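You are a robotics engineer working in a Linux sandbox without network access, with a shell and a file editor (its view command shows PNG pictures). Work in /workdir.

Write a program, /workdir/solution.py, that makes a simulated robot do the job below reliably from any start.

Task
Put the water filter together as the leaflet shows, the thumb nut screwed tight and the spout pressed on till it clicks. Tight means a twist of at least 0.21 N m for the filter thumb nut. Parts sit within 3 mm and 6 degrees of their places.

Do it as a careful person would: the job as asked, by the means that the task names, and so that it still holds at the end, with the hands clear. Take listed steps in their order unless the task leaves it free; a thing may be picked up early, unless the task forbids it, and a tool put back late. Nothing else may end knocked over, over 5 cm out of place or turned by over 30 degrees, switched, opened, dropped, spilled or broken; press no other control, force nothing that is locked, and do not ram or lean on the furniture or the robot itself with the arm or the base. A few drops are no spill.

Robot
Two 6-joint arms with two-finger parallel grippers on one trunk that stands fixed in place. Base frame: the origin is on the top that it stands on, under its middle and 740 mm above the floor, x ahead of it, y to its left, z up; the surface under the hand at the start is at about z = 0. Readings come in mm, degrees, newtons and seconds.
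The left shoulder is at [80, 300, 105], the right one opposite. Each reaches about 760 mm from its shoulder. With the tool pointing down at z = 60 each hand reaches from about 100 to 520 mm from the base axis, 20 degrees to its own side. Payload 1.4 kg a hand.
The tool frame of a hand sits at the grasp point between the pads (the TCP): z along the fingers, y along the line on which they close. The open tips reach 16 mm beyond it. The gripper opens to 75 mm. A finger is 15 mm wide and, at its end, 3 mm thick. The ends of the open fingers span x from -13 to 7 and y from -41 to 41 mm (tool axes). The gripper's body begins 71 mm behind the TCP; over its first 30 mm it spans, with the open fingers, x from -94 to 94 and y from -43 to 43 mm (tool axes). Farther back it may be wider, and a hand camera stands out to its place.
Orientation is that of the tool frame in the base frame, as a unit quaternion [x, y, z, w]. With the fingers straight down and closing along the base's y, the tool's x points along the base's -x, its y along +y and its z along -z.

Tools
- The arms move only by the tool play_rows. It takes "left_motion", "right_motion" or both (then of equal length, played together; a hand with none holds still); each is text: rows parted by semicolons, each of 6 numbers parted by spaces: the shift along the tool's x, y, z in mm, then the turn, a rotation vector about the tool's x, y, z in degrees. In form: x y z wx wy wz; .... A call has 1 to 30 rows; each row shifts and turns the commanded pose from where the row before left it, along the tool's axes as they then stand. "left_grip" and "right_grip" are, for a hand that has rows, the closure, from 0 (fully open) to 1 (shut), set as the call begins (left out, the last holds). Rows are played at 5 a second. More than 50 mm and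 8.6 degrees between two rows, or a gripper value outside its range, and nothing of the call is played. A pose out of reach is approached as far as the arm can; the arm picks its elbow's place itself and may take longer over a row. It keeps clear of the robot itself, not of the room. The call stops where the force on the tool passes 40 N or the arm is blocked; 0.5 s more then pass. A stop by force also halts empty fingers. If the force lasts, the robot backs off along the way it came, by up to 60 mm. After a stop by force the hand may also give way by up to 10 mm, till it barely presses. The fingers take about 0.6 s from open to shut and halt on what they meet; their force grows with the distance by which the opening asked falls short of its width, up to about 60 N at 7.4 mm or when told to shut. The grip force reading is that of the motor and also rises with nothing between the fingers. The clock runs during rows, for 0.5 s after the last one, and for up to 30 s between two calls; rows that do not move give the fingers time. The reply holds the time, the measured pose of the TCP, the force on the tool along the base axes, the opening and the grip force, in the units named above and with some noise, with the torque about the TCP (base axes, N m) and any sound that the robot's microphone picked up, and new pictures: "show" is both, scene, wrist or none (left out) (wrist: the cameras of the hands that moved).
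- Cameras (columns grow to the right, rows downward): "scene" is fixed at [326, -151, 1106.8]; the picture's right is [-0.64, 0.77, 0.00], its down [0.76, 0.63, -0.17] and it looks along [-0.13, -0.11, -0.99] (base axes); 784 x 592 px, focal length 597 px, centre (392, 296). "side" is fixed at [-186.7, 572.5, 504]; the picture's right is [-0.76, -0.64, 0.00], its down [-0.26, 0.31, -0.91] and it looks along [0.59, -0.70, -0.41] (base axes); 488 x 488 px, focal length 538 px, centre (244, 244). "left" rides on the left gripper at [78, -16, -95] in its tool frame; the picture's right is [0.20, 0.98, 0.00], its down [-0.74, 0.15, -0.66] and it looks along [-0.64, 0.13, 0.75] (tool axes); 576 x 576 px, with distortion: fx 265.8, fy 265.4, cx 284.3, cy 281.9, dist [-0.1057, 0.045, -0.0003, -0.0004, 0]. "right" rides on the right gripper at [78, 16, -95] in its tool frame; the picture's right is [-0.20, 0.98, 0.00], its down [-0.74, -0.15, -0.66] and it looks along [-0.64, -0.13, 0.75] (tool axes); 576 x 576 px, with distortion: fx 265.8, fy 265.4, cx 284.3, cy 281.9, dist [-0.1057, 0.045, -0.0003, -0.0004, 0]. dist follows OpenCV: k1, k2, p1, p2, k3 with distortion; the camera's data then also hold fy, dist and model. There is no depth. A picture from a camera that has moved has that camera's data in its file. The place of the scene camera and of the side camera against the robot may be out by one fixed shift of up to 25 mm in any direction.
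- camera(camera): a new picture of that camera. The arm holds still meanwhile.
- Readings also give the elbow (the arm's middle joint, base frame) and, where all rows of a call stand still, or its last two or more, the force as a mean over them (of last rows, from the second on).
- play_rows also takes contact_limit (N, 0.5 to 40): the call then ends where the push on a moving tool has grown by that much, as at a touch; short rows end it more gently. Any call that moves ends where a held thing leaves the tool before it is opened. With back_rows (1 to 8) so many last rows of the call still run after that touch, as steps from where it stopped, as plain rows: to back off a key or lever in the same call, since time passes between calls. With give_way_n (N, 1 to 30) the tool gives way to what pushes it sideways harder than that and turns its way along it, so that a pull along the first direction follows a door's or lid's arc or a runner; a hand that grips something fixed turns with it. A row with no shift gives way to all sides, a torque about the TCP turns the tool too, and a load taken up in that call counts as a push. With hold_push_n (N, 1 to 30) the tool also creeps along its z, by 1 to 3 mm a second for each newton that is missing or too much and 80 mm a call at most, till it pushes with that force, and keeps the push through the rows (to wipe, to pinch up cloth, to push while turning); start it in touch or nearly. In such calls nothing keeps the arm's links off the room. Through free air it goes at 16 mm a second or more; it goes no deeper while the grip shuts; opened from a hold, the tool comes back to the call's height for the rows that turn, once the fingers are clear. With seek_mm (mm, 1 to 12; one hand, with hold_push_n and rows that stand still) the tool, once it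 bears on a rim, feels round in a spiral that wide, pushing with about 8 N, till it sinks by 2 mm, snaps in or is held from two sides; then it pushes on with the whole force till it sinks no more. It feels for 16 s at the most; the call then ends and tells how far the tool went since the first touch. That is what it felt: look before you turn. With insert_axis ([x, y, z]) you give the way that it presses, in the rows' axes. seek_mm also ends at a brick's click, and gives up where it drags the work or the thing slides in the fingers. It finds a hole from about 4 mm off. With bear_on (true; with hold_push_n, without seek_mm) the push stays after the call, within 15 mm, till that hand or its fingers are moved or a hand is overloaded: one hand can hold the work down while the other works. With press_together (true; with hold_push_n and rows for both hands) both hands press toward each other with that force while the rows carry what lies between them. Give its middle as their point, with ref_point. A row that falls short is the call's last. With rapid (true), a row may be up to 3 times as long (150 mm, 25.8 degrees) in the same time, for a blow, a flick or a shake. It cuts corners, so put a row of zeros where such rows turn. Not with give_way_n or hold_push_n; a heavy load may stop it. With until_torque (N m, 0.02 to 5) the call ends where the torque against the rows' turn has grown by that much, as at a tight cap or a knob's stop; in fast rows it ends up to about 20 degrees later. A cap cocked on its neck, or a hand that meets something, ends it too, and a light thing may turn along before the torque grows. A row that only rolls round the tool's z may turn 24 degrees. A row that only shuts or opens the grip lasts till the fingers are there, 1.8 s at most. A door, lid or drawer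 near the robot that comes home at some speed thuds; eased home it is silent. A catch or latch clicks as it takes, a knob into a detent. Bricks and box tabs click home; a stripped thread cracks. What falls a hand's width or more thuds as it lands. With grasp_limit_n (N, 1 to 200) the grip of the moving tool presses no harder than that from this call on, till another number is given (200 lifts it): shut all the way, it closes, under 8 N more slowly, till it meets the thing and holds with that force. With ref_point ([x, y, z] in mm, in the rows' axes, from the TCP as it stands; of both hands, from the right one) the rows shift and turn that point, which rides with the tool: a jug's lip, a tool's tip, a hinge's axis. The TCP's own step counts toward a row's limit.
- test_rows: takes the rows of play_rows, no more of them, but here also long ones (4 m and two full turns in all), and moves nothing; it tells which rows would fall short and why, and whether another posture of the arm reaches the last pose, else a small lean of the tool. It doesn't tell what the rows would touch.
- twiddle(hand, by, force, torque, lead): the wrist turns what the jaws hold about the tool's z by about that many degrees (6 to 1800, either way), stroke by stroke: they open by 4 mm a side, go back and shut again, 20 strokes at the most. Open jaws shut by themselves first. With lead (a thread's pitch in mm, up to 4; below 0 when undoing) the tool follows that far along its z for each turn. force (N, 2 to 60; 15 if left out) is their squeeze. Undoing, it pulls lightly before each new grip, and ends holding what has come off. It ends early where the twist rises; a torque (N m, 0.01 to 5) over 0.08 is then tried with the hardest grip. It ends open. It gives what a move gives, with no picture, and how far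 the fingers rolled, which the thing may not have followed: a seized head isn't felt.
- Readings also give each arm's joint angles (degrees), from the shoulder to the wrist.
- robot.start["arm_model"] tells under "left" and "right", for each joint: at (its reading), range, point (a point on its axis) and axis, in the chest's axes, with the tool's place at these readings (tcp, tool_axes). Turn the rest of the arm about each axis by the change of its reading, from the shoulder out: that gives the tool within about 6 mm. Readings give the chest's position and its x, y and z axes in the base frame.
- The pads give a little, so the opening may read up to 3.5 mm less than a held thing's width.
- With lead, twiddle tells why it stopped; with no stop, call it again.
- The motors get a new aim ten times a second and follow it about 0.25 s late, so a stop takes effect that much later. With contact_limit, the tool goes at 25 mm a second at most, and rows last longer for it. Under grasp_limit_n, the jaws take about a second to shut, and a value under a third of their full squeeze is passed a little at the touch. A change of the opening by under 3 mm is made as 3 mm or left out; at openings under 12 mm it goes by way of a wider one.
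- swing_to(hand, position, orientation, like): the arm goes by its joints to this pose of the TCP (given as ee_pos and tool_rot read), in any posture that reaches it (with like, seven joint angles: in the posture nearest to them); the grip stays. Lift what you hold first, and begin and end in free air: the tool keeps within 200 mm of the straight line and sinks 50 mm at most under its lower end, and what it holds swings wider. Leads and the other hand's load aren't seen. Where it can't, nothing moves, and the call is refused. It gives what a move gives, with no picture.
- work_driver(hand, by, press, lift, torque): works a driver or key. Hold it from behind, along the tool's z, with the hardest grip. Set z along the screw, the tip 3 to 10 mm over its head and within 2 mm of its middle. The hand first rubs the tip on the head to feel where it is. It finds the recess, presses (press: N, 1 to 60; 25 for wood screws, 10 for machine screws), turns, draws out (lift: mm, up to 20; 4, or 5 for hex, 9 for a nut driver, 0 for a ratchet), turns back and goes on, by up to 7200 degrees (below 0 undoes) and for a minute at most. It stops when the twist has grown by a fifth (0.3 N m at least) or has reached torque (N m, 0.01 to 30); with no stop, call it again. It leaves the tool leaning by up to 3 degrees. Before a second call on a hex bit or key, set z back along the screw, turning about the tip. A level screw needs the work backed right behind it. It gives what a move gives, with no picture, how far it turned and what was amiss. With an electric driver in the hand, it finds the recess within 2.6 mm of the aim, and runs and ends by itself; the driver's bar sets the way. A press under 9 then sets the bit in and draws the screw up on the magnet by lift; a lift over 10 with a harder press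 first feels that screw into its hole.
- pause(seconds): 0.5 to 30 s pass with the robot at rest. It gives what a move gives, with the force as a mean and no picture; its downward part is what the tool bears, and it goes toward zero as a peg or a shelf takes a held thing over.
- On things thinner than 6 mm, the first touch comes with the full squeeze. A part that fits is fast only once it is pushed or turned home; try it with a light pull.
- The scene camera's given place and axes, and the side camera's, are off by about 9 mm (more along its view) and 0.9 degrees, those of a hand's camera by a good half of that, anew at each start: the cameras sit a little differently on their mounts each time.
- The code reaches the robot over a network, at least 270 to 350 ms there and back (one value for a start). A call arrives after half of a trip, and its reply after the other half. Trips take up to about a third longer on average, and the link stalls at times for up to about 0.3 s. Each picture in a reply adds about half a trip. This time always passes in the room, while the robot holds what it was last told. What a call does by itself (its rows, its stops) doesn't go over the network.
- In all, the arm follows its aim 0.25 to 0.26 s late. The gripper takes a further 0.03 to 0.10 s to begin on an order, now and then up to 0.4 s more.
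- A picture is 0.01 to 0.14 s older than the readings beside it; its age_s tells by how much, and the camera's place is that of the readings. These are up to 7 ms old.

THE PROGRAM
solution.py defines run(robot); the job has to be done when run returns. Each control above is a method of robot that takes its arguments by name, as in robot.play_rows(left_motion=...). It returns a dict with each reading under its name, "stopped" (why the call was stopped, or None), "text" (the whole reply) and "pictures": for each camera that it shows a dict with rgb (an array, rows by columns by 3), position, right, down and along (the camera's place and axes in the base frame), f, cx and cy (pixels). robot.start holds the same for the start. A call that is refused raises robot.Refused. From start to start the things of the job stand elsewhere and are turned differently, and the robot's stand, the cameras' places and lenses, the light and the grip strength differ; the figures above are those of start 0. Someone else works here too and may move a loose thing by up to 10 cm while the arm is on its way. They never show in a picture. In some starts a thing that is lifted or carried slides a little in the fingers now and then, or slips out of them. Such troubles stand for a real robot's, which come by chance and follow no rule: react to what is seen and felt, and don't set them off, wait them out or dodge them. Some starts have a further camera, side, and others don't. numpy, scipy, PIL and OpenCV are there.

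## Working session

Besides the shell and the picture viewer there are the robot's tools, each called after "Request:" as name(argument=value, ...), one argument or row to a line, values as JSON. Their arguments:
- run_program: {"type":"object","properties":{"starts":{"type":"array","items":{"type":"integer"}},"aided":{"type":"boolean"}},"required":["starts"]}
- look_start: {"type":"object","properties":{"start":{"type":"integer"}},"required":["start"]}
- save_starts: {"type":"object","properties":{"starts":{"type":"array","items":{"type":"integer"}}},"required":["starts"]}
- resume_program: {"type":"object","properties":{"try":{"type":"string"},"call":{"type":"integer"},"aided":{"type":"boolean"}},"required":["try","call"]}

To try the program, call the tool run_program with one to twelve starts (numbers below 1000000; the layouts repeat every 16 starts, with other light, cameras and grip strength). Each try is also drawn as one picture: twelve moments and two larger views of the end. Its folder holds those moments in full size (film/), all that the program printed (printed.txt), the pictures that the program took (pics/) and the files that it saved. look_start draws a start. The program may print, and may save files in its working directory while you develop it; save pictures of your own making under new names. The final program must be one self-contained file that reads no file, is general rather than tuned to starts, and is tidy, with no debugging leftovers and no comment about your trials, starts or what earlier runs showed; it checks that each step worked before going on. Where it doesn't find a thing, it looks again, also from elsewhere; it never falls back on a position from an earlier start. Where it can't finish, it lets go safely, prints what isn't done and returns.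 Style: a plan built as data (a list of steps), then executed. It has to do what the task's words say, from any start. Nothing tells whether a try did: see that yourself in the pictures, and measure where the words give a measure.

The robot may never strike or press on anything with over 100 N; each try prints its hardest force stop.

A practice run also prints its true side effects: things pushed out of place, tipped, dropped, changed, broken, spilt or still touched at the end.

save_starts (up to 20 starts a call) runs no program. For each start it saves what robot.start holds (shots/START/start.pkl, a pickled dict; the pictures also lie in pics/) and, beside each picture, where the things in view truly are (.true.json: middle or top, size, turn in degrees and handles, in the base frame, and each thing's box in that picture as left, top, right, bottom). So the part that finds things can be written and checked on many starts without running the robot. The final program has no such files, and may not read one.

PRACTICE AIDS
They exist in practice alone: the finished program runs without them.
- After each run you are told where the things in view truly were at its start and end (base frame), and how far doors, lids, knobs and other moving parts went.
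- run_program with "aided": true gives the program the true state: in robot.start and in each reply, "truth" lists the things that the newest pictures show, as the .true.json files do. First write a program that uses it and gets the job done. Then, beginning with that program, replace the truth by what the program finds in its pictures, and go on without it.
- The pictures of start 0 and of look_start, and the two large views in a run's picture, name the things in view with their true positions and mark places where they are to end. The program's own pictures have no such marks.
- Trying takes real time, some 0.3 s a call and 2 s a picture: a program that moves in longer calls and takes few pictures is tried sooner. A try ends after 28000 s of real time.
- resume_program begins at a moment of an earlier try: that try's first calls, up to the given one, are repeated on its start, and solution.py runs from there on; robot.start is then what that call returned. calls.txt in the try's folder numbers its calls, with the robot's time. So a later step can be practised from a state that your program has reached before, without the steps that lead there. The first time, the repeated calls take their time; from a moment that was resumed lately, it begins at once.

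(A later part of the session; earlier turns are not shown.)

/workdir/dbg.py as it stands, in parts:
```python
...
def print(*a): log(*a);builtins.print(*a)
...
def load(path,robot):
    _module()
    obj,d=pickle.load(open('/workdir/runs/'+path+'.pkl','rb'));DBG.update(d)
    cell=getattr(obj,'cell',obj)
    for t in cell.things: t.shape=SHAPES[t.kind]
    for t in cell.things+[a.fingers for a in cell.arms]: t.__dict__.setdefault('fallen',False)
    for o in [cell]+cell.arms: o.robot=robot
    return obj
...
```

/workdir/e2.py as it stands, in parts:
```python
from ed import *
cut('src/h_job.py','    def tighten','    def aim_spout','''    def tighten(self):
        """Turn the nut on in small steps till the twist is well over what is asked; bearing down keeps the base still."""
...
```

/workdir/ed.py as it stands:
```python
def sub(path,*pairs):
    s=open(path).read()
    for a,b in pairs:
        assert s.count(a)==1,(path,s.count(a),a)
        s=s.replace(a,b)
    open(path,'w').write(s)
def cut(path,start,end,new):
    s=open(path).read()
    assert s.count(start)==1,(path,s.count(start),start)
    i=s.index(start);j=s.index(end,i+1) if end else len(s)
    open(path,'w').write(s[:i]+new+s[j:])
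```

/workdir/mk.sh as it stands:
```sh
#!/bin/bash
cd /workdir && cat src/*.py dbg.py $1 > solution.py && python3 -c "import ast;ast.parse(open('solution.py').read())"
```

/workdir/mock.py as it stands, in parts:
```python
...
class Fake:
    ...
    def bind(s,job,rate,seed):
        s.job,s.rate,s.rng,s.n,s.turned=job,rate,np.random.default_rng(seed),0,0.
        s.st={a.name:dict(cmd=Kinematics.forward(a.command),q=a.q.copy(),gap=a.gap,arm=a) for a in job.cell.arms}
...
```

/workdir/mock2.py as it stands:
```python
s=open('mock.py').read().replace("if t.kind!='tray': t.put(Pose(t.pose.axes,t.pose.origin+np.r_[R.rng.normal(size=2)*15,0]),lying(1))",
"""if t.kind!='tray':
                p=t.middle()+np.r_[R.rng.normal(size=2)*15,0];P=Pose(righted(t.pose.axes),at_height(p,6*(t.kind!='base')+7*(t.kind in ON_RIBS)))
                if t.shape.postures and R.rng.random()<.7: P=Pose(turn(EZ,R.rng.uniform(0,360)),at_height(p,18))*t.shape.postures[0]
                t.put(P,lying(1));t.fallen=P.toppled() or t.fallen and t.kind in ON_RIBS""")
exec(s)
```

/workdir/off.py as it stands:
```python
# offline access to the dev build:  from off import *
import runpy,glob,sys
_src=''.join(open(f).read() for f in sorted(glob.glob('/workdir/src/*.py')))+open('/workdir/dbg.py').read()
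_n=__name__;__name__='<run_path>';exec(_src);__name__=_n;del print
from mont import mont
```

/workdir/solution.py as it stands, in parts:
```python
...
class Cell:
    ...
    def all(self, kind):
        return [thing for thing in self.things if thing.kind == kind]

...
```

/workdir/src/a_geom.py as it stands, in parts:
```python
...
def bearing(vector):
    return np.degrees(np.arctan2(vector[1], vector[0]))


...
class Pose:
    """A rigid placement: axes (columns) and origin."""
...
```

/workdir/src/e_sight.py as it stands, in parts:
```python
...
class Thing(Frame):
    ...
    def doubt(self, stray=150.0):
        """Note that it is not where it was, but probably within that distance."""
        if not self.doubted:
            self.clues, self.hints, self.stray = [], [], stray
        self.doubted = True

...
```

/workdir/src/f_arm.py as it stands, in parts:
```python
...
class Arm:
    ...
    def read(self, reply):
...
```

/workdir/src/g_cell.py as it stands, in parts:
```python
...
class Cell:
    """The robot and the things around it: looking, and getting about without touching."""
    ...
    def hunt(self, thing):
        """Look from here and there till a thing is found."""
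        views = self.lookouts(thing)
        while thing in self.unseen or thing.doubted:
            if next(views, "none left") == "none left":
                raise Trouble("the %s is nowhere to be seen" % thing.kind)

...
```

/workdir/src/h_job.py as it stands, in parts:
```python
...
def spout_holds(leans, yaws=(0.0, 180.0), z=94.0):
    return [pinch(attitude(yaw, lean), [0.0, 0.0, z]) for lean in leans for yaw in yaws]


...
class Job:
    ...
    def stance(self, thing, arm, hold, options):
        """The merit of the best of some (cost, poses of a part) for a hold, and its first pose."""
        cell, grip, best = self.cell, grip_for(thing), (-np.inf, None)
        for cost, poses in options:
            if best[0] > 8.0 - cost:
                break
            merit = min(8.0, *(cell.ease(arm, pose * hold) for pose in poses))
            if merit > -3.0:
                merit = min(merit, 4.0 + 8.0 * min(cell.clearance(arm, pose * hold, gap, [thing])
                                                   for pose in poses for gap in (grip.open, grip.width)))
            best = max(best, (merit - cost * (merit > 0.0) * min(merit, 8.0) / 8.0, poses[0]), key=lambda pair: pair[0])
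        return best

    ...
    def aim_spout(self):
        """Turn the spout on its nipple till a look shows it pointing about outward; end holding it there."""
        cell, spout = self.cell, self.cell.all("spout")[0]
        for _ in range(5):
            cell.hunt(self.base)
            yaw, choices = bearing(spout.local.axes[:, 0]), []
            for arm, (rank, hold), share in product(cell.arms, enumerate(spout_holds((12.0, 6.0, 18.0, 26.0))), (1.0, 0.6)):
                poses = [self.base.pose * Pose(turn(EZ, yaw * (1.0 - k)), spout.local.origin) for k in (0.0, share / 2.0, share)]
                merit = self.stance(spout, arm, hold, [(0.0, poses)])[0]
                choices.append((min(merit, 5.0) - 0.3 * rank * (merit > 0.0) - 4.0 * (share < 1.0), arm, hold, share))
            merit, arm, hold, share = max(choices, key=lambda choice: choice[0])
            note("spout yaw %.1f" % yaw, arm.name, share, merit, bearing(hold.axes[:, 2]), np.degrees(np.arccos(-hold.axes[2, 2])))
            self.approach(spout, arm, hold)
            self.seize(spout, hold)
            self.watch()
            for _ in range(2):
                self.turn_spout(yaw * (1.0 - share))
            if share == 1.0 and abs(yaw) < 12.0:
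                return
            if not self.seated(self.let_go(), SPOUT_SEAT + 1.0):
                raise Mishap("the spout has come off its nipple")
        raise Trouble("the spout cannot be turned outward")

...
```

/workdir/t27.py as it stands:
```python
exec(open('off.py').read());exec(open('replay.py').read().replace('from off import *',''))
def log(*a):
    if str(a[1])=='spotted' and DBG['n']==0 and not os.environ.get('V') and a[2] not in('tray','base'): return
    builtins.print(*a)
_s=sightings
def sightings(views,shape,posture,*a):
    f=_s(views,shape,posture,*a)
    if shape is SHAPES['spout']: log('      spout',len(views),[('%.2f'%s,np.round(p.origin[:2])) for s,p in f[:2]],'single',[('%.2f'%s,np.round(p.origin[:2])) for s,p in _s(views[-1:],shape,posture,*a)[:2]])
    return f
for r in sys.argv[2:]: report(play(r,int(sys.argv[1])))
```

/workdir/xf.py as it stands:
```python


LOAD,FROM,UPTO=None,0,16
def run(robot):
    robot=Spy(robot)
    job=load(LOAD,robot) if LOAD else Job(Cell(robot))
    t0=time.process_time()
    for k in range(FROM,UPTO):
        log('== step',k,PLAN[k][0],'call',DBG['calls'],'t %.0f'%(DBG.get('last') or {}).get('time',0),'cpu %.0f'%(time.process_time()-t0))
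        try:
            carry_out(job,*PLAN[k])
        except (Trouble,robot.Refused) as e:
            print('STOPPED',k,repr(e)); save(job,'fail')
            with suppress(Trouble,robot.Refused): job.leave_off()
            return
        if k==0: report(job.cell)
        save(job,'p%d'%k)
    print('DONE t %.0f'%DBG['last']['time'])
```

```bash
cd /workdir && export OMP_NUM_THREADS=1 && sed -i "s/t.__dict__.setdefault('fallen',False)/t.__dict__.setdefault('fallen',False);t.__dict__.setdefault('hints',[])/" dbg.py && cat > t31.py <<'EOF'
import sys
sys.argv=['','028_start2/p0','1','0']
exec(open('mock.py').read())
Cell.gather=lambda s,v:None
for confirmed in (False,True):
    R=Fake();job=load('028_start2/p0',R);R.bind(job,0,1);c=job.cell
    t=c.all('spout')[0];t.doubt();t.confirmed=confirmed;t.fallen=True;t.hints=[(.2,Pose(None,[300,0,0])),(.4,t.pose)]
    try: c.hunt(t)
    except Trouble as e: print(e,R.n)
EOF
(python3 t31.py & python3 mock2.py 028_start2/p0 1 0.05 1 2; wait); python3 t27.py 7 030_start19 030_start16 2>&1 | grep -E 'spotted|look' | cut -c1-200
```

```text
the spout is nowhere to be seen 80
the spout is nowhere to be seen 108
run the thumb nut down: the nut has left the fingers
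screw the thumb nut tight: the right arm was stopped (force)
press the spout on: the fingers did not get the spout
1 DONE 395 9s
fit the seal ring: the right arm was stopped (held thing left)
fit the second strainer disc: the right arm was stopped (held thing left)
set the thumb nut on the rod: the nut has turned in the fingers
set the thumb nut on the rod: the right arm was stopped (force)
run the thumb nut down: the right arm was stopped (force)
run the thumb nut down: the nut has left the fingers
run the thumb nut down: the right arm was stopped (force)
set the spout on its nipple: the right arm was stopped (held thing left)
press the spout on: the right arm does not reach far enough
press the spout on: the right arm does not reach far enough
press the spout on: the right arm does not reach far enough
press the spout on: the right arm does not reach far enough
press the spout on: the right arm does not reach far enough
press the spout on: the right arm does not reach far enough
2 STOPPED 14 it went wrong 6 times
   spotted base 0.85 [348.7  97.7  -0. ] 179
   spotted tray 0.68 [284.1 412.5  -0. ] 106
   spotted tray 0.66 [ 337.9 -219.9   -0. ] 91
   look 0 c0 l jump [ 8.1 -1.   2.8 -1.7 -3.4  2.8] tr10 li10 nu6
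   look 1 c0 l jump [ 1.4 -0.1  1.2 -0.  -0.3 -0.8] tr10 li9 nu7 ri10 sl9
   spotted spout 0.43 [387.9 342.8   6. ] -167
   look 2 c0 l jump [ 1.2  1.2  0.7  0.5 -0.2 -0.4] ba9 tr9 li9 nu8 ri9 sl7
   look 3 c0 r jump [11.3 -2.5  7.2 -1.2 -4.9  4.1] tr10 mi8 re10 di10 di6 di6 ca10
   look 4 c0 r jump [-1.3 -2.   1.9 -0.5 -0.4 -0.4] tr10 mi9 re10 di10 di10 di10 ca8
   look 5 c0 r jump [ 1.7 -1.5 -1.5 -0.7  0.2 -0.1] tr9 mi9 re10 di10 di10 di9 ca8
   spotted tray 0.73 [ 363.4 -558.5    0. ] 91
   spotted base 0.68 [ 354.5 -237.7    0. ] -56
   spotted tray 0.58 [310.1  57.7  -0. ] 92
   look 0 c0 r jump [12.1 -6.   6.2 -1.3 -1.8  0.3] tr10 mi10 re10 di10 di10 DI0 ca9
   look 1 c0 r jump [-4.6  2.9  1.2 -0.2 -0.3  0. ] tr10 ba8 mi9 re9 di10 di10 di10 ca9
   look 2 c0 r jump [-0.7 -2.1 -0.9 -0.3  0.3 -0.2] tr8 mi10 re9 di10 di10 di10 ca7
   look 3 c0 l jump [12.9 -7.5  6.3 -3.  -2.4  1. ] tr9 li9 ri10 nu7
   spotted nut 0.65 [240.6  14.8   6. ] -0
   spotted sleeve 0.46 [391.2 135.2   6. ] 0
   spotted spout 0.45 [395.3  18.2   6. ] -178
   look 4 c0 l jump [-0.9 -0.3  1.   0.4 -0.4 -0.4] tr9 li9 ri10 NU6
   look 5 c0 l jump [ 0.7 -0.6  0.2  0.2 -0.2 -0.8] ba8 tr10 li9 ri10 nu9 sl5 sp8
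```

```bash
cd /workdir && export OMP_NUM_THREADS=1 && sed -i 's/print(seed,.STOPPED.,k,e)/print(seed,"STOPPED",k,e,job.base.pose.origin,bearing(job.base.pose.axes[:,0]));pickle.dump([(t.kind,t.pose.axes,t.pose.origin) for t in job.cell.things],open("\/tmp\/stop.pkl","wb"))/' mock.py && V=1 python3 mock2.py 028_start2/p0 1 0.05 2 | tail -42 | cut -c1-220
```

```text
   wind -60 T 0.10 F [0. 0. 0.] gap 30.0 off [ -4.1  -4.6 149.4]
   wind -72 T 0.10 F [0. 0. 0.] gap 30.0 off [ -4.7  -4.4 150.2]
   wind -71 T 0.10 F [0. 0. 0.] gap 30.0 off [  0.9   0.4 165.2]
   nut True [  0.   0. 153.] miss 0.3 base [ 276.8 -240.1] -26.1
   wind 60 T 0.10 F [0. 0. 0.] gap 30.0 off [ -5.1  -5.4 148.7]
   wind 36 T 0.10 F [0. 0. 0.] gap 30.0 off [ -4.7  -4.6 149.9]
   wind 12 T 0.10 F [0. 0. 0.] gap 30.0 off [ -6.   -4.8 148.9]
   wind -12 T 0.10 F [0. 0. 0.] gap 30.0 off [ -5.   -5.4 149.3]
   wind -36 T 0.10 F [0. 0. 0.] gap 30.0 off [ -3.7  -5.2 149.3]
   wind -60 T 0.10 F [0. 0. 0.] gap 30.0 off [ -4.3  -4.5 149.7]
   wind -72 T 0.10 F [0. 0. 0.] gap 30.0 off [ -4.7  -4.7 149.4]
   wind -71 T 0.10 F [0. 0. 0.] gap 30.0 off [  0.6   0.5 164.9]
   nut True [  0.   0. 153.] miss 0.6 base [ 276.8 -240.1] -26.1
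   wind 60 T 0.10 F [0. 0. 0.] gap 30.0 off [ -5.   -4.1 149.3]
   wind 36 T 0.12 F [0. 0. 0.] gap 30.0 off [ -4.6  -4.9 148.5]
   wind 12 T 0.17 F [0. 0. 0.] gap 30.0 off [ -5.3  -5.8 148.3]
   wind -12 T 0.23 F [0. 0. 0.] gap 30.0 off [ -6.2  -4.6 148.7]
   wind -36 T 0.29 F [0. 0. 0.] gap 30.0 off [ -4.7  -5.  149.4]
   wind -48 T 0.34 F [0. 0. 0.] gap 30.0 off [ -4.7  -5.7 148.6]
   wind -60 T 0.40 F [0. 0. 0.] gap 30.0 off [ -5.5  -5.2 148. ]
   wind -72 T 0.45 F [0. 0. 0.] gap 30.0 off [ -5.5  -5.2 149.7]
   wind -71 T 0.51 F [0. 0. 0.] gap 30.0 off [ -0.3   0.2 164.2]
   choose spout [ -81.6  -46.3  -12.2  -64.   -82.4  -46.   -14.5  -62.2  -79.1  -47.   -17.3  -49.7 -113.4  -49.5  -13.9 -119.9 -113.7    5.     4.7  -61.4  -65.4    3.6    3.2  -51.7  -55.1   -5.6   -3.3  -53.  -124.5 
 -125.9]
   at [-0.2 -0.2 -0.6  0.2 -0.1  1.7]
   gap 6.4
   in hand [ 0.4 -0.  -0.4 -0.   0.1 -0. ] [-50.4  27.1]
set the spout on its nipple: the right arm was stopped (held thing left)
   seat True 0.90 [-0. -0. 27.]
   spout yaw 166.4 right 1.0 -12.485460181712199 0.0 6.000000000000026
press the spout on: the right arm does not reach far enough
   spout yaw 166.4 right 1.0 -12.485460181712199 0.0 6.000000000000026
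press the spout on: the right arm does not reach far enough
   spout yaw 166.4 right 1.0 -12.485460181712199 0.0 6.000000000000026
press the spout on: the right arm does not reach far enough
   spout yaw 166.4 right 1.0 -12.485460181712199 0.0 6.000000000000026
press the spout on: the right arm does not reach far enough
   spout yaw 166.4 right 1.0 -12.485460181712199 0.0 6.000000000000026
press the spout on: the right arm does not reach far enough
   spout yaw 166.4 right 1.0 -12.485460181712199 0.0 6.000000000000026
press the spout on: the right arm does not reach far enough
2 STOPPED 14 it went wrong 6 times [ 276.8 -240.1    0.1] -26.059292641116503
```

```bash
cd /workdir && export OMP_NUM_THREADS=1 && python3 - <<'EOF'
exec(open('ed.py').read())
sub('src/h_job.py',('''        for _ in range(5):
            cell.hunt(self.base)
            yaw, choices = bearing(spout.local.axes[:, 0]), []
            for arm, (rank, hold), share in product(cell.arms, enumerate(spout_holds((12.0, 6.0, 18.0, 26.0))), (1.0, 0.6)):
''','''        holds, turns = spout_holds((12.0, 6.0, 18.0, 26.0)), ((1.0, 0.0), (0.6, 4.0), (0.3, 5.0))
        for _ in range(7):
            cell.hunt(self.base)
            yaw, choices = bearing(spout.local.axes[:, 0]), []
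            for arm, (rank, hold), (share, cost) in product(cell.arms, enumerate(holds), turns):
'''),
('''                choices.append((min(merit, 5.0) - 0.3 * rank * (merit > 0.0) - 4.0 * (share < 1.0), arm, hold, share))
''','''                if merit > -3.0:
                    choices.append((min(merit, 5.0) - 0.3 * rank * (merit > 0.0) - cost, arm, hold, share))
            if not choices:
                break
'''))
EOF
V=1 python3 mock2.py 028_start2/p0 1 0.05 2 | tail -12 | cut -c1-220; grep -h 'spout yaw' runs/029_*/log.txt runs/028_*/log.txt runs/030*/log.txt | cut -c1-70
```

```text
   turned [ 1.5 -0.8 27.1] -0.3 [-0.   0.2] [0. 0. 0.]
   turned [ 1.5 -0.8 27.1] -0.3 [-0.   0.2] [0. 0. 0.]
   seat True 0.90 [-0. -0. 27.]
   spout yaw -0.3 right 1.0 5.0 0.0 11.999999999999988
   at [ 0.6  0.  -0.5 -0.1  0.9 -0.3]
   gap 6.4
   turned [-0.   0.3 26.9] -0.6 [0. 0.] [0. 0. 0.]
   turned [-0.   0.3 26.9] -0.6 [0. 0.] [0. 0. 0.]
   press 8.0 [0. 0. 0.] [0.  0.  0.1] [-1.6 -0.7 24.8] snap
   seat True 0.90 [-0. -0. 26.]
   spout True [-0. -0. 26.] -0.6448186217098714
2 DONE 404 9s
   spout yaw -24.7 right 1.0 5.0 0.0 11.999999999999988
   spout yaw -0.7 right 1.0 5.0 0.0 11.999999999999988
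   spout yaw 20.1 right 1.0 5.0 0.0 11.999999999999988
   spout yaw -0.5 right 1.0 5.0 0.0 11.999999999999988
   spout yaw -10.6 right 1.0 5.0 0.0 11.999999999999988
   spout yaw -18.8 right 1.0 4.7 180.0 11.999999999999988
   spout yaw 1.5 right 1.0 4.7 180.0 11.999999999999988
   spout yaw -99.2 right 1.0 1.8185180465383808 0.0 6.000000000000026
   spout yaw 1.1 right 1.0 5.0 0.0 11.999999999999988
   spout yaw -71.4 right 1.0 4.796913324040901 0.0 11.999999999999988
   spout yaw 0.4 right 1.0 5.0 0.0 11.999999999999988
   spout yaw -80.9 right 1.0 5.0 0.0 11.999999999999988
   spout yaw -0.2 right 1.0 5.0 0.0 11.999999999999988
   spout yaw -2.3 right 1.0 4.7 180.0 11.999999999999988
   spout yaw 36.1 right 1.0 5.0 0.0 11.999999999999988
   spout yaw 0.8 right 1.0 5.0 0.0 11.999999999999988
   spout yaw -67.7 right 1.0 5.0 0.0 11.999999999999988
   spout yaw -4.8 right 1.0 5.0 0.0 11.999999999999988
   spout yaw -5.4 right 1.0 5.0 0.0 11.999999999999988
   spout yaw -4.3 right 1.0 5.0 0.0 11.999999999999988
   spout yaw -4.4 right 1.0 5.0 0.0 11.999999999999988
   spout yaw -4.5 right 1.0 5.0 0.0 11.999999999999988
   spout yaw 4.3 left 1.0 4.7 180.0 11.999999999999988
   spout yaw -20.6 right 1.0 4.7 180.0 11.999999999999988
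   spout yaw -149.5 right 0.6 0.7000000000000002 180.0 11.999999999999
   spout yaw -59.2 right 1.0 2.4019662822285226 0.0 6.000000000000026
   spout yaw -0.0 right 1.0 5.0 0.0 11.999999999999988
```

```bash
cd /workdir && ./mk.sh xf.py && cp -r src old/src_ctx8b
```

```text
(no output)
```

Request:
run_program(
  starts=[32,33,34,35,36,37,38,39,40,41,42,43],
)

```text
start 32: the program ran to its end; ended at 1044 s after 400 calls; force stops 0; side effects: none; picture: runs/031_start32/film.png
truly, at the start (base frame, mm): filter base middle [348.0, -243.0, 82.0], turned -57.0 degrees; seal ring middle [220.0, 124.0, 15.0], turned -89.0 degrees; strainer disc middle [260.0, -472.0, 17.0], turned -90.0 degrees; carbon cartridge middle [380.0, -540.0, 21.0], turned -90.0 degrees; strainer disc middle [260.0, -540.0, 17.0], turned -90.0 degrees; resin cartridge middle [380.0, -608.0, 21.0], turned -90.0 degrees; strainer disc middle [260.0, -608.0, 17.0], turned -90.0 degrees; mineral cartridge middle [380.0, -472.0, 21.0], turned -90.0 degrees; filter sleeve middle [380.0, 127.0, 64.0], turned -89.0 degrees; filter lid middle [296.0, 70.0, 14.0], turned -89.0 degrees; filter thumb nut middle [222.0, 14.0, 16.0], turned -89.0 degrees; filter spout middle [360.0, 12.0, 66.0], turned -179.0 degrees; cartridge tray middle [330.0, -540.0, 9.0], turned -90.0 degrees; small washing tub middle [315.0, -780.0, 45.0], turned -90.0 degrees; small yellow t-shirt middle [326.0, -788.0, 36.0], its own corners (two of the hem, then the upper outer ends) [[301.0, -836.0, 5.0], [309.0, -768.0, 5.0], [294.0, -704.0, 5.0], [367.0, -833.0, 5.0]], the middle of its top edge [344.0, -728.0, 40.0], 19% lying open; housing tray middle [296.0, 70.0, 10.0], turned -89.0 degrees
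truly, at the end (base frame, mm): filter base middle [348.0, -243.0, 82.0], turned -57.0 degrees; seal ring middle [337.0, -226.0, 24.0], turned -146.0 degrees; strainer disc middle [336.0, -226.0, 26.0], turned -32.0 degrees; carbon cartridge middle [337.0, -226.0, 44.0], turned -37.0 degrees; strainer disc middle [337.0, -226.0, 62.0], turned -28.0 degrees; resin cartridge middle [336.0, -226.0, 81.0], turned -33.0 degrees; strainer disc middle [336.0, -226.0, 99.0], turned -21.0 degrees; mineral cartridge middle [337.0, -226.0, 118.0], turned -48.0 degrees; filter sleeve middle [338.0, -226.0, 84.0], turned -130.0 degrees; filter lid middle [337.0, -226.0, 144.0], turned -132.0 degrees; filter thumb nut middle [337.0, -226.0, 162.0], turned 172.0 degrees; filter spout middle [385.0, -302.0, 86.0], turned -58.0 degrees; cartridge tray middle [330.0, -539.0, 9.0], turned -90.0 degrees; housing tray middle [296.0, 70.0, 10.0], turned -89.0 degrees; small washing tub middle [315.0, -780.0, 45.0], turned -90.0 degrees; small yellow t-shirt middle [326.0, -788.0, 36.0], its own corners (two of the hem, then the upper outer ends) [[301.0, -836.0, 5.0], [309.0, -768.0, 5.0], [294.0, -704.0, 5.0], [367.0, -833.0, 5.0]], the middle of its top edge [344.0, -728.0, 40.0], 19% lying open
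  ! 118 play_rows ['stopped in row 5 (right hand): the held thing left the tool; the commanded pose is now the measured one']
fit the resin cartridge: the right arm was stopped (stopped in row 5 (right hand): the held thing left the tool; the commanded pose is now the measured one)
DONE t 1044

start 33: the program ran to its end; ended at 1044 s after 384 calls; force stops 0; side effects: none; picture: runs/031_start33/film.png
truly, at the start (base frame, mm): filter base middle [333.0, -204.0, 82.0], turned 96.0 degrees; seal ring middle [234.0, 175.0, 15.0], turned -82.0 degrees; strainer disc middle [260.0, -422.0, 17.0], turned -90.0 degrees; carbon cartridge middle [380.0, -490.0, 21.0], turned -90.0 degrees; strainer disc middle [260.0, -490.0, 17.0], turned -90.0 degrees; resin cartridge middle [380.0, -558.0, 21.0], turned -90.0 degrees; strainer disc middle [260.0, -558.0, 17.0], turned -90.0 degrees; mineral cartridge middle [380.0, -422.0, 21.0], turned -90.0 degrees; filter sleeve middle [392.0, 197.0, 64.0], turned -82.0 degrees; filter lid middle [315.0, 131.0, 14.0], turned -82.0 degrees; filter thumb nut middle [249.0, 66.0, 16.0], turned -82.0 degrees; filter spout middle [385.0, 80.0, 66.0], turned -172.0 degrees; small washing tub middle [315.0, -730.0, 45.0], turned -90.0 degrees; small yellow t-shirt middle [326.0, -738.0, 36.0], its own corners (two of the hem, then the upper outer ends) [[301.0, -786.0, 5.0], [309.0, -718.0, 5.0], [294.0, -654.0, 5.0], [367.0, -783.0, 5.0]], the middle of its top edge [344.0, -678.0, 40.0], 19% lying open; housing tray middle [315.0, 131.0, 10.0], turned -82.0 degrees; cartridge tray middle [330.0, -490.0, 9.0], turned -90.0 degrees
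truly, at the end (base frame, mm): filter base middle [334.0, -204.0, 82.0], turned 96.0 degrees; seal ring middle [336.0, -223.0, 24.0], turned -127.0 degrees; strainer disc middle [335.0, -224.0, 26.0], turned -41.0 degrees; carbon cartridge middle [335.0, -224.0, 44.0], turned -41.0 degrees; strainer disc middle [336.0, -224.0, 62.0], turned -30.0 degrees; resin cartridge middle [336.0, -224.0, 81.0], turned -33.0 degrees; strainer disc middle [336.0, -224.0, 99.0], turned -23.0 degrees; mineral cartridge middle [336.0, -224.0, 118.0], turned -54.0 degrees; filter sleeve middle [337.0, -224.0, 84.0], turned -125.0 degrees; filter lid middle [336.0, -224.0, 144.0], turned -129.0 degrees; filter thumb nut middle [336.0, -224.0, 162.0], turned 174.0 degrees; filter spout middle [327.0, -135.0, 86.0], turned 96.0 degrees; cartridge tray middle [330.0, -489.0, 9.0], turned -90.0 degrees; housing tray middle [315.0, 131.0, 10.0], turned -82.0 degrees; small washing tub middle [315.0, -730.0, 45.0], turned -90.0 degrees; small yellow t-shirt middle [326.0, -738.0, 36.0], its own corners (two of the hem, then the upper outer ends) [[301.0, -786.0, 5.0], [309.0, -718.0, 5.0], [294.0, -654.0, 5.0], [367.0, -783.0, 5.0]], the middle of its top edge [344.0, -678.0, 40.0], 19% lying open
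DONE t 1044

start 34: the simulator could not run this start; take another

start 35: the program ran to its end; ended at 1068 s after 399 calls; force stops 0; side effects: none; picture: runs/031_start35/film.png
truly, at the start (base frame, mm): filter base middle [326.0, 80.0, 82.0], turned 178.0 degrees; seal ring middle [206.0, 420.0, 15.0], turned -76.0 degrees; strainer disc middle [260.0, -172.0, 17.0], turned -90.0 degrees; carbon cartridge middle [380.0, -240.0, 21.0], turned -90.0 degrees; strainer disc middle [260.0, -240.0, 17.0], turned -90.0 degrees; resin cartridge middle [380.0, -308.0, 21.0], turned -90.0 degrees; strainer disc middle [260.0, -308.0, 17.0], turned -90.0 degrees; mineral cartridge middle [380.0, -172.0, 21.0], turned -90.0 degrees; filter sleeve middle [361.0, 457.0, 64.0], turned -76.0 degrees; filter lid middle [291.0, 384.0, 14.0], turned -76.0 degrees; filter thumb nut middle [231.0, 313.0, 16.0], turned -76.0 degrees; filter spout middle [366.0, 340.0, 66.0], turned -166.0 degrees; cartridge tray middle [330.0, -240.0, 9.0], turned -90.0 degrees; housing tray middle [291.0, 384.0, 10.0], turned -76.0 degrees; filter leaflet middle [569.0, 158.0, 133.0], turned -90.0 degrees; small yellow t-shirt middle [326.0, -488.0, 36.0], its own corners (two of the hem, then the upper outer ends) [[301.0, -536.0, 5.0], [309.0, -468.0, 5.0], [294.0, -404.0, 5.0], [367.0, -533.0, 5.0]], the middle of its top edge [344.0, -428.0, 40.0], 19% lying open
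truly, at the end (base frame, mm): filter base middle [327.0, 80.0, 82.0], turned 178.0 degrees; seal ring middle [346.0, 79.0, 24.0], turned -117.0 degrees; strainer disc middle [346.0, 79.0, 26.0], turned -60.0 degrees; carbon cartridge middle [346.0, 79.0, 44.0], turned -48.0 degrees; strainer disc middle [346.0, 79.0, 62.0], turned -53.0 degrees; resin cartridge middle [346.0, 80.0, 81.0], turned -35.0 degrees; strainer disc middle [346.0, 80.0, 99.0], turned -3.0 degrees; mineral cartridge middle [346.0, 79.0, 118.0], turned -74.0 degrees; filter sleeve middle [346.0, 79.0, 84.0], turned -145.0 degrees; filter lid middle [347.0, 79.0, 144.0], turned -126.0 degrees; filter thumb nut middle [347.0, 79.0, 162.0], turned 149.0 degrees; filter spout middle [257.0, 83.0, 86.0], turned 177.0 degrees; housing tray middle [292.0, 384.0, 10.0], turned -76.0 degrees; small yellow t-shirt middle [326.0, -488.0, 36.0], its own corners (two of the hem, then the upper outer ends) [[301.0, -536.0, 5.0], [309.0, -468.0, 5.0], [294.0, -404.0, 5.0], [367.0, -533.0, 5.0]], the middle of its top edge [344.0, -428.0, 40.0], 19% lying open; small washing tub middle [315.0, -480.0, 45.0], turned -90.0 degrees; cartridge tray middle [327.0, -241.0, 9.0], turned -89.0 degrees
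fit the lid: the fingers did not get the lid
DONE t 1068

start 36: the program ran to its end; ended at 1080 s after 409 calls; force stops 0; side effects: none; picture: runs/031_start36/film.png
truly, at the start (base frame, mm): filter base middle [285.0, -258.0, 82.0], turned -4.0 degrees; seal ring middle [138.0, 109.0, 15.0], turned -73.0 degrees; strainer disc middle [210.0, -472.0, 17.0], turned -90.0 degrees; carbon cartridge middle [330.0, -540.0, 21.0], turned -90.0 degrees; strainer disc middle [210.0, -540.0, 17.0], turned -90.0 degrees; resin cartridge middle [330.0, -608.0, 21.0], turned -90.0 degrees; strainer disc middle [210.0, -608.0, 17.0], turned -90.0 degrees; mineral cartridge middle [330.0, -472.0, 21.0], turned -90.0 degrees; filter sleeve middle [291.0, 156.0, 64.0], turned -73.0 degrees; filter lid middle [225.0, 79.0, 14.0], turned -73.0 degrees; filter thumb nut middle [170.0, 4.0, 16.0], turned -73.0 degrees; filter spout middle [303.0, 40.0, 66.0], turned -163.0 degrees; filter leaflet middle [535.0, -339.0, 133.0], turned -88.0 degrees; housing tray middle [225.0, 79.0, 10.0], turned -73.0 degrees; cartridge tray middle [280.0, -540.0, 9.0], turned -90.0 degrees
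truly, at the end (base frame, mm): filter base middle [284.0, -258.0, 82.0], turned -5.0 degrees; seal ring middle [265.0, -256.0, 24.0], turned -142.0 degrees; strainer disc middle [264.0, -256.0, 26.0], turned -32.0 degrees; carbon cartridge middle [264.0, -256.0, 44.0], turned -37.0 degrees; strainer disc middle [264.0, -256.0, 62.0], turned -19.0 degrees; resin cartridge middle [264.0, -256.0, 81.0], turned -31.0 degrees; strainer disc middle [265.0, -256.0, 99.0], turned -13.0 degrees; mineral cartridge middle [264.0, -256.0, 118.0], turned -48.0 degrees; filter sleeve middle [264.0, -257.0, 84.0], turned -128.0 degrees; filter lid middle [265.0, -256.0, 144.0], turned -134.0 degrees; filter thumb nut middle [264.0, -256.0, 162.0], turned 162.0 degrees; filter spout middle [354.0, -264.0, 86.0], turned -5.0 degrees; cartridge tray middle [280.0, -539.0, 9.0], turned -90.0 degrees; orange flannel middle [-20.0, 652.0, 234.0], its own corners [[-24.0, 789.0, 144.0], [-30.0, 525.0, 144.0], [-19.0, 525.0, 149.0], [-11.0, 782.0, 149.0]], 8% lying open; small washing tub middle [265.0, -780.0, 45.0], turned -90.0 degrees; housing tray middle [225.0, 79.0, 10.0], turned -73.0 degrees
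DONE t 1080

start 37: the program ran to its end; ended at 1027 s after 382 calls; force stops 0; side effects: none; picture: runs/031_start37/film.png
truly, at the start (base frame, mm): filter base middle [300.0, -262.0, 82.0], turned -20.0 degrees; seal ring middle [192.0, 183.0, 15.0], turned -82.0 degrees; strainer disc middle [210.0, -422.0, 17.0], turned -90.0 degrees; carbon cartridge middle [330.0, -490.0, 21.0], turned -90.0 degrees; strainer disc middle [210.0, -490.0, 17.0], turned -90.0 degrees; resin cartridge middle [330.0, -558.0, 21.0], turned -90.0 degrees; strainer disc middle [210.0, -558.0, 17.0], turned -90.0 degrees; mineral cartridge middle [330.0, -422.0, 21.0], turned -90.0 degrees; filter sleeve middle [351.0, 204.0, 64.0], turned -82.0 degrees; filter lid middle [274.0, 139.0, 14.0], turned -82.0 degrees; filter thumb nut middle [207.0, 74.0, 16.0], turned -82.0 degrees; filter spout middle [344.0, 88.0, 66.0], turned -172.0 degrees; small washing tub middle [265.0, -730.0, 45.0], turned -90.0 degrees; small yellow t-shirt middle [276.0, -738.0, 36.0], its own corners (two of the hem, then the upper outer ends) [[251.0, -786.0, 5.0], [259.0, -718.0, 5.0], [244.0, -654.0, 5.0], [317.0, -783.0, 5.0]], the middle of its top edge [294.0, -678.0, 40.0], 19% lying open; cartridge tray middle [280.0, -490.0, 9.0], turned -90.0 degrees; housing tray middle [274.0, 139.0, 10.0], turned -82.0 degrees
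truly, at the end (base frame, mm): filter base middle [300.0, -262.0, 82.0], turned -20.0 degrees; seal ring middle [281.0, -256.0, 24.0], turned -145.0 degrees; strainer disc middle [281.0, -255.0, 26.0], turned -18.0 degrees; carbon cartridge middle [281.0, -255.0, 44.0], turned -41.0 degrees; strainer disc middle [281.0, -256.0, 62.0], turned -27.0 degrees; resin cartridge middle [281.0, -256.0, 81.0], turned -36.0 degrees; strainer disc middle [280.0, -256.0, 99.0], turned -19.0 degrees; mineral cartridge middle [280.0, -256.0, 118.0], turned -52.0 degrees; filter sleeve middle [282.0, -255.0, 84.0], turned -133.0 degrees; filter lid middle [281.0, -256.0, 144.0], turned -137.0 degrees; filter thumb nut middle [281.0, -255.0, 162.0], turned 160.0 degrees; filter spout middle [365.0, -285.0, 86.0], turned -18.0 degrees; cartridge tray middle [280.0, -490.0, 9.0], turned -90.0 degrees; housing tray middle [274.0, 139.0, 10.0], turned -82.0 degrees; small washing tub middle [265.0, -730.0, 45.0], turned -90.0 degrees; small yellow t-shirt middle [276.0, -738.0, 36.0], its own corners (two of the hem, then the upper outer ends) [[251.0, -786.0, 5.0], [259.0, -718.0, 5.0], [244.0, -654.0, 5.0], [317.0, -783.0, 5.0]], the middle of its top edge [294.0, -678.0, 40.0], 19% lying open
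DONE t 1027

start 38: the program ran to its end; ended at 524 s after 137 calls; force stops 0; side effects: none; picture: runs/031_start38/film.png
truly, at the start (base frame, mm): filter base middle [347.0, -240.0, 82.0], turned -119.0 degrees; seal ring middle [197.0, 116.0, 15.0], turned -74.0 degrees; strainer disc middle [260.0, -472.0, 17.0], turned -90.0 degrees; carbon cartridge middle [380.0, -540.0, 21.0], turned -90.0 degrees; strainer disc middle [260.0, -540.0, 17.0], turned -90.0 degrees; resin cartridge middle [380.0, -608.0, 21.0], turned -90.0 degrees; strainer disc middle [260.0, -608.0, 17.0], turned -90.0 degrees; mineral cartridge middle [380.0, -472.0, 21.0], turned -90.0 degrees; filter sleeve middle [351.0, 161.0, 64.0], turned -74.0 degrees; filter lid middle [285.0, 84.0, 14.0], turned -74.0 degrees; filter thumb nut middle [228.0, 10.0, 16.0], turned -74.0 degrees; filter spout middle [362.0, 44.0, 66.0], turned -164.0 degrees; cartridge tray middle [330.0, -540.0, 9.0], turned -90.0 degrees; small washing tub middle [315.0, -780.0, 45.0], turned -90.0 degrees; small yellow t-shirt middle [326.0, -788.0, 36.0], its own corners (two of the hem, then the upper outer ends) [[301.0, -836.0, 5.0], [309.0, -768.0, 5.0], [294.0, -704.0, 5.0], [367.0, -833.0, 5.0]], the middle of its top edge [344.0, -728.0, 40.0], 19% lying open; housing tray middle [285.0, 84.0, 10.0], turned -74.0 degrees
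truly, at the end (base frame, mm): filter base middle [347.0, -240.0, 82.0], turned -119.0 degrees; seal ring middle [197.0, 116.0, 15.0], turned -74.0 degrees; strainer disc middle [260.0, -472.0, 17.0], turned -90.0 degrees; carbon cartridge middle [380.0, -540.0, 21.0], turned -90.0 degrees; strainer disc middle [260.0, -540.0, 17.0], turned -90.0 degrees; resin cartridge middle [380.0, -608.0, 21.0], turned -90.0 degrees; strainer disc middle [260.0, -608.0, 17.0], turned -90.0 degrees; mineral cartridge middle [380.0, -472.0, 21.0], turned -90.0 degrees; filter sleeve middle [351.0, 161.0, 64.0], turned -74.0 degrees; filter lid middle [285.0, 84.0, 14.0], turned -74.0 degrees; filter thumb nut middle [228.0, 10.0, 16.0], turned -74.0 degrees; filter spout middle [362.0, 44.0, 66.0], turned -164.0 degrees; cartridge tray middle [330.0, -540.0, 9.0], turned -90.0 degrees; housing tray middle [285.0, 84.0, 10.0], turned -74.0 degrees; small washing tub middle [315.0, -780.0, 45.0], turned -90.0 degrees; small yellow t-shirt middle [326.0, -788.0, 36.0], its own corners (two of the hem, then the upper outer ends) [[301.0, -836.0, 5.0], [309.0, -768.0, 5.0], [294.0, -704.0, 5.0], [367.0, -833.0, 5.0]], the middle of its top edge [344.0, -728.0, 40.0], 19% lying open
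STOPPED 0 Trouble('the disc is nowhere to be seen')

start 39: the program ran to its end; ended at 1081 s after 399 calls; force stops 0; side effects: none; picture: runs/031_start39/film.png
truly, at the start (base frame, mm): filter base middle [266.0, 103.0, 82.0], turned 78.0 degrees; seal ring middle [243.0, 445.0, 15.0], turned -96.0 degrees; strainer disc middle [260.0, -172.0, 17.0], turned -90.0 degrees; carbon cartridge middle [380.0, -240.0, 21.0], turned -90.0 degrees; strainer disc middle [260.0, -240.0, 17.0], turned -90.0 degrees; resin cartridge middle [380.0, -308.0, 21.0], turned -90.0 degrees; strainer disc middle [260.0, -308.0, 17.0], turned -90.0 degrees; mineral cartridge middle [380.0, -172.0, 21.0], turned -90.0 degrees; filter sleeve middle [402.0, 427.0, 64.0], turned -96.0 degrees; filter lid middle [311.0, 382.0, 14.0], turned -96.0 degrees; filter thumb nut middle [230.0, 335.0, 16.0], turned -96.0 degrees; filter spout middle [366.0, 315.0, 66.0], turned 174.0 degrees; cartridge tray middle [330.0, -240.0, 9.0], turned -90.0 degrees; housing tray middle [311.0, 382.0, 10.0], turned -96.0 degrees; small yellow t-shirt middle [326.0, -488.0, 36.0], its own corners (two of the hem, then the upper outer ends) [[301.0, -536.0, 5.0], [309.0, -468.0, 5.0], [294.0, -404.0, 5.0], [367.0, -533.0, 5.0]], the middle of its top edge [344.0, -428.0, 40.0], 19% lying open; small washing tub middle [315.0, -480.0, 45.0], turned -90.0 degrees
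truly, at the end (base frame, mm): filter base middle [269.0, 43.0, 82.0], turned 78.0 degrees; seal ring middle [265.0, 24.0, 24.0], turned 140.0 degrees; strainer disc middle [264.0, 24.0, 26.0], turned -84.0 degrees; carbon cartridge middle [264.0, 24.0, 44.0], turned -41.0 degrees; strainer disc middle [264.0, 23.0, 62.0], turned -71.0 degrees; resin cartridge middle [264.0, 23.0, 81.0], turned -25.0 degrees; strainer disc middle [265.0, 23.0, 99.0], turned -10.0 degrees; mineral cartridge middle [265.0, 23.0, 118.0], turned -52.0 degrees; filter sleeve middle [266.0, 23.0, 84.0], turned -175.0 degrees; filter lid middle [265.0, 24.0, 144.0], turned -170.0 degrees; filter thumb nut middle [265.0, 24.0, 162.0], turned 111.0 degrees; filter spout middle [283.0, 111.0, 86.0], turned 78.0 degrees; housing tray middle [311.0, 382.0, 10.0], turned -97.0 degrees; small yellow t-shirt middle [326.0, -488.0, 36.0], its own corners (two of the hem, then the upper outer ends) [[301.0, -536.0, 5.0], [309.0, -468.0, 5.0], [294.0, -404.0, 5.0], [367.0, -533.0, 5.0]], the middle of its top edge [344.0, -428.0, 40.0], 19% lying open; small washing tub middle [315.0, -480.0, 45.0], turned -90.0 degrees; cartridge tray middle [330.0, -240.0, 9.0], turned -90.0 degrees
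DONE t 1081

start 40: the program ran to its end; ended at 1087 s after 411 calls; force stops 0; side effects: none; picture: runs/031_start40/film.png
truly, at the start (base frame, mm): filter base middle [356.0, -237.0, 82.0], turned -90.0 degrees; seal ring middle [247.0, 138.0, 15.0], turned -95.0 degrees; strainer disc middle [260.0, -472.0, 17.0], turned -90.0 degrees; carbon cartridge middle [380.0, -540.0, 21.0], turned -90.0 degrees; strainer disc middle [260.0, -540.0, 17.0], turned -90.0 degrees; resin cartridge middle [380.0, -608.0, 21.0], turned -90.0 degrees; strainer disc middle [260.0, -608.0, 17.0], turned -90.0 degrees; mineral cartridge middle [380.0, -472.0, 21.0], turned -90.0 degrees; filter sleeve middle [406.0, 125.0, 64.0], turned -95.0 degrees; filter lid middle [317.0, 77.0, 14.0], turned -95.0 degrees; filter thumb nut middle [238.0, 28.0, 16.0], turned -95.0 degrees; filter spout middle [374.0, 12.0, 66.0], turned 175.0 degrees; cartridge tray middle [330.0, -540.0, 9.0], turned -90.0 degrees; small washing tub middle [315.0, -780.0, 45.0], turned -90.0 degrees; small yellow t-shirt middle [326.0, -788.0, 36.0], its own corners (two of the hem, then the upper outer ends) [[301.0, -836.0, 5.0], [309.0, -768.0, 5.0], [294.0, -704.0, 5.0], [367.0, -833.0, 5.0]], the middle of its top edge [344.0, -728.0, 40.0], 19% lying open; housing tray middle [317.0, 77.0, 10.0], turned -95.0 degrees
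truly, at the end (base frame, mm): filter base middle [356.0, -237.0, 82.0], turned -90.0 degrees; seal ring middle [356.0, -217.0, 24.0], turned -147.0 degrees; strainer disc middle [355.0, -217.0, 26.0], turned -30.0 degrees; carbon cartridge middle [356.0, -217.0, 44.0], turned -34.0 degrees; strainer disc middle [355.0, -217.0, 62.0], turned -28.0 degrees; resin cartridge middle [356.0, -217.0, 81.0], turned -27.0 degrees; strainer disc middle [356.0, -217.0, 99.0], turned -14.0 degrees; mineral cartridge middle [355.0, -217.0, 118.0], turned -47.0 degrees; filter sleeve middle [357.0, -216.0, 84.0], turned -133.0 degrees; filter lid middle [356.0, -217.0, 144.0], turned -137.0 degrees; filter thumb nut middle [356.0, -217.0, 162.0], turned 163.0 degrees; filter spout middle [355.0, -306.0, 86.0], turned -92.0 degrees; cartridge tray middle [330.0, -540.0, 9.0], turned -90.0 degrees; orange flannel middle [30.0, 652.0, 234.0], its own corners [[26.0, 789.0, 144.0], [20.0, 525.0, 144.0], [31.0, 525.0, 149.0], [39.0, 782.0, 149.0]], 8% lying open; housing tray middle [317.0, 77.0, 10.0], turned -95.0 degrees; small washing tub middle [315.0, -780.0, 45.0], turned -90.0 degrees
  ! 37 play_rows ['stopped in row 6 (right hand): the held thing left the tool; the commanded pose is now the measured one', 'thud']
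fit the seal ring: the right arm was stopped (stopped in row 6 (right hand): the held thing left the tool; the commanded pose is now the measured one)
DONE t 1087

start 41: the program ran to its end; ended at 1266 s after 449 calls; force stops 0; side effects: none; picture: runs/031_start41/film.png
truly, at the start (base frame, mm): filter base middle [305.0, -233.0, 82.0], turned 83.0 degrees; seal ring middle [158.0, 142.0, 15.0], turned -82.0 degrees; strainer disc middle [210.0, -422.0, 17.0], turned -90.0 degrees; carbon cartridge middle [330.0, -490.0, 21.0], turned -90.0 degrees; strainer disc middle [210.0, -490.0, 17.0], turned -90.0 degrees; resin cartridge middle [330.0, -558.0, 21.0], turned -90.0 degrees; strainer disc middle [210.0, -558.0, 17.0], turned -90.0 degrees; mineral cartridge middle [330.0, -422.0, 21.0], turned -90.0 degrees; filter sleeve middle [316.0, 166.0, 64.0], turned -82.0 degrees; filter lid middle [240.0, 99.0, 14.0], turned -82.0 degrees; filter thumb nut middle [174.0, 34.0, 16.0], turned -82.0 degrees; filter spout middle [311.0, 49.0, 66.0], turned -172.0 degrees; cartridge tray middle [280.0, -490.0, 9.0], turned -90.0 degrees; small washing tub middle [265.0, -730.0, 45.0], turned -90.0 degrees; small yellow t-shirt middle [276.0, -738.0, 36.0], its own corners (two of the hem, then the upper outer ends) [[251.0, -786.0, 5.0], [259.0, -718.0, 5.0], [244.0, -654.0, 5.0], [317.0, -783.0, 5.0]], the middle of its top edge [294.0, -678.0, 40.0], 19% lying open; housing tray middle [240.0, 99.0, 10.0], turned -82.0 degrees
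truly, at the end (base frame, mm): filter base middle [305.0, -233.0, 82.0], turned 82.0 degrees; seal ring middle [303.0, -252.0, 24.0], turned -144.0 degrees; strainer disc middle [303.0, -253.0, 26.0], turned -13.0 degrees; carbon cartridge middle [302.0, -253.0, 44.0], turned -46.0 degrees; strainer disc middle [302.0, -253.0, 62.0], turned -27.0 degrees; resin cartridge middle [302.0, -252.0, 81.0], turned -35.0 degrees; strainer disc middle [302.0, -253.0, 99.0], turned -19.0 degrees; mineral cartridge middle [302.0, -253.0, 118.0], turned -53.0 degrees; filter sleeve middle [303.0, -253.0, 84.0], turned -134.0 degrees; filter lid middle [302.0, -253.0, 144.0], turned -139.0 degrees; filter thumb nut middle [302.0, -253.0, 162.0], turned 160.0 degrees; filter spout middle [314.0, -164.0, 86.0], turned 82.0 degrees; cartridge tray middle [280.0, -490.0, 9.0], turned -90.0 degrees; small washing tub middle [265.0, -730.0, 45.0], turned -90.0 degrees; small yellow t-shirt middle [276.0, -738.0, 36.0], its own corners (two of the hem, then the upper outer ends) [[251.0, -786.0, 5.0], [259.0, -718.0, 5.0], [244.0, -654.0, 5.0], [317.0, -783.0, 5.0]], the middle of its top edge [294.0, -678.0, 40.0], 19% lying open; housing tray middle [240.0, 99.0, 10.0], turned -82.0 degrees
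DONE t 1266

start 42: the program ran to its end; ended at 979 s after 391 calls; force stops 0; side effects: none; picture: runs/031_start42/film.png
truly, at the start (base frame, mm): filter base middle [277.0, -211.0, 82.0], turned -43.0 degrees; seal ring middle [195.0, 160.0, 15.0], turned -93.0 degrees; strainer disc middle [210.0, -422.0, 17.0], turned -90.0 degrees; carbon cartridge middle [330.0, -490.0, 21.0], turned -90.0 degrees; strainer disc middle [210.0, -490.0, 17.0], turned -90.0 degrees; resin cartridge middle [330.0, -558.0, 21.0], turned -90.0 degrees; strainer disc middle [210.0, -558.0, 17.0], turned -90.0 degrees; mineral cartridge middle [330.0, -422.0, 21.0], turned -90.0 degrees; filter sleeve middle [355.0, 152.0, 64.0], turned -93.0 degrees; filter lid middle [267.0, 101.0, 14.0], turned -93.0 degrees; filter thumb nut middle [190.0, 50.0, 16.0], turned -93.0 degrees; filter spout middle [327.0, 38.0, 66.0], turned 177.0 degrees; cartridge tray middle [280.0, -490.0, 9.0], turned -90.0 degrees; housing tray middle [267.0, 101.0, 10.0], turned -93.0 degrees; small washing tub middle [265.0, -730.0, 45.0], turned -90.0 degrees; small yellow t-shirt middle [276.0, -738.0, 36.0], its own corners (two of the hem, then the upper outer ends) [[251.0, -786.0, 5.0], [259.0, -718.0, 5.0], [244.0, -654.0, 5.0], [317.0, -783.0, 5.0]], the middle of its top edge [294.0, -678.0, 40.0], 19% lying open
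truly, at the end (base frame, mm): filter base middle [277.0, -211.0, 82.0], turned -43.0 degrees; seal ring middle [262.0, -197.0, 24.0], turned -135.0 degrees; strainer disc middle [263.0, -197.0, 25.0], turned -2.0 degrees; carbon cartridge middle [262.0, -197.0, 44.0], turned -24.0 degrees; resin cartridge middle [261.0, -197.0, 81.0], turned -18.0 degrees; strainer disc middle [262.0, -197.0, 99.0], turned 0.0 degrees; mineral cartridge middle [261.0, -197.0, 118.0], turned -42.0 degrees; filter sleeve middle [261.0, -197.0, 84.0], turned -123.0 degrees; filter lid middle [261.0, -197.0, 144.0], turned -128.0 degrees; filter thumb nut middle [202.0, 76.0, 21.0], turned -3.0 degrees; filter spout middle [326.0, 38.0, 66.0], turned 177.0 degrees; cartridge tray middle [281.0, -489.0, 9.0], turned -90.0 degrees; small washing tub middle [265.0, -730.0, 45.0], turned -90.0 degrees; small yellow t-shirt middle [276.0, -738.0, 36.0], its own corners (two of the hem, then the upper outer ends) [[251.0, -786.0, 5.0], [259.0, -718.0, 5.0], [244.0, -654.0, 5.0], [317.0, -783.0, 5.0]], the middle of its top edge [294.0, -678.0, 40.0], 19% lying open; housing tray middle [267.0, 101.0, 10.0], turned -93.0 degrees
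  ! 219 play_rows ['stopped in row 5 (right hand): the held thing left the tool; the commanded pose is now the measured one']
set the thumb nut on the rod: the right arm was stopped (stopped in row 5 (right hand): the held thing left the tool; the commanded pose is now the measured one)
set the thumb nut on the rod: the nut is not where it was
set the thumb nut on the rod: the nut has missed its pin
set the thumb nut on the rod: the nut has missed its pin
set the thumb nut on the rod: the nut has missed its pin
set the thumb nut on the rod: the nut has missed its pin
STOPPED 10 Trouble('it went wrong 6 times')

start 43: the program ran to its end; ended at 1148 s after 421 calls; force stops 0; side effects: none; picture: runs/031_start43/film.png
truly, at the start (base frame, mm): filter base middle [382.0, -215.0, 82.0], turned 82.0 degrees; seal ring middle [217.0, 241.0, 15.0], turned -101.0 degrees; strainer disc middle [260.0, -372.0, 17.0], turned -90.0 degrees; carbon cartridge middle [380.0, -440.0, 21.0], turned -90.0 degrees; strainer disc middle [260.0, -440.0, 17.0], turned -90.0 degrees; resin cartridge middle [380.0, -508.0, 21.0], turned -90.0 degrees; strainer disc middle [260.0, -508.0, 17.0], turned -90.0 degrees; mineral cartridge middle [380.0, -372.0, 21.0], turned -90.0 degrees; filter sleeve middle [374.0, 211.0, 64.0], turned -101.0 degrees; filter lid middle [280.0, 173.0, 14.0], turned -101.0 degrees; filter thumb nut middle [196.0, 133.0, 16.0], turned -101.0 degrees; filter spout middle [330.0, 102.0, 66.0], turned 169.0 degrees; housing tray middle [280.0, 173.0, 10.0], turned -101.0 degrees; cartridge tray middle [330.0, -440.0, 9.0], turned -90.0 degrees; filter leaflet middle [597.0, -111.0, 133.0], turned -90.0 degrees; small washing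 tub middle [315.0, -680.0, 45.0], turned -90.0 degrees
truly, at the end (base frame, mm): filter base middle [382.0, -215.0, 82.0], turned 82.0 degrees; seal ring middle [379.0, -236.0, 24.0], turned 177.0 degrees; strainer disc middle [379.0, -236.0, 26.0], turned -51.0 degrees; carbon cartridge middle [379.0, -235.0, 44.0], turned -57.0 degrees; strainer disc middle [379.0, -236.0, 62.0], turned -44.0 degrees; resin cartridge middle [379.0, -235.0, 81.0], turned -44.0 degrees; strainer disc middle [379.0, -235.0, 99.0], turned -38.0 degrees; mineral cartridge middle [379.0, -235.0, 118.0], turned -67.0 degrees; filter sleeve middle [380.0, -235.0, 84.0], turned -153.0 degrees; filter lid middle [380.0, -235.0, 144.0], turned -160.0 degrees; filter thumb nut middle [379.0, -235.0, 162.0], turned 116.0 degrees; filter spout middle [393.0, -147.0, 86.0], turned 81.0 degrees; cartridge tray middle [330.0, -440.0, 9.0], turned -90.0 degrees; housing tray middle [280.0, 175.0, 10.0], turned -101.0 degrees; small washing tub middle [315.0, -680.0, 45.0], turned -90.0 degrees; small yellow t-shirt middle [326.0, -688.0, 36.0], its own corners (two of the hem, then the upper outer ends) [[301.0, -736.0, 5.0], [309.0, -668.0, 5.0], [294.0, -604.0, 5.0], [367.0, -733.0, 5.0]], the middle of its top edge [344.0, -628.0, 40.0], 19% lying open
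DONE t 1148
```

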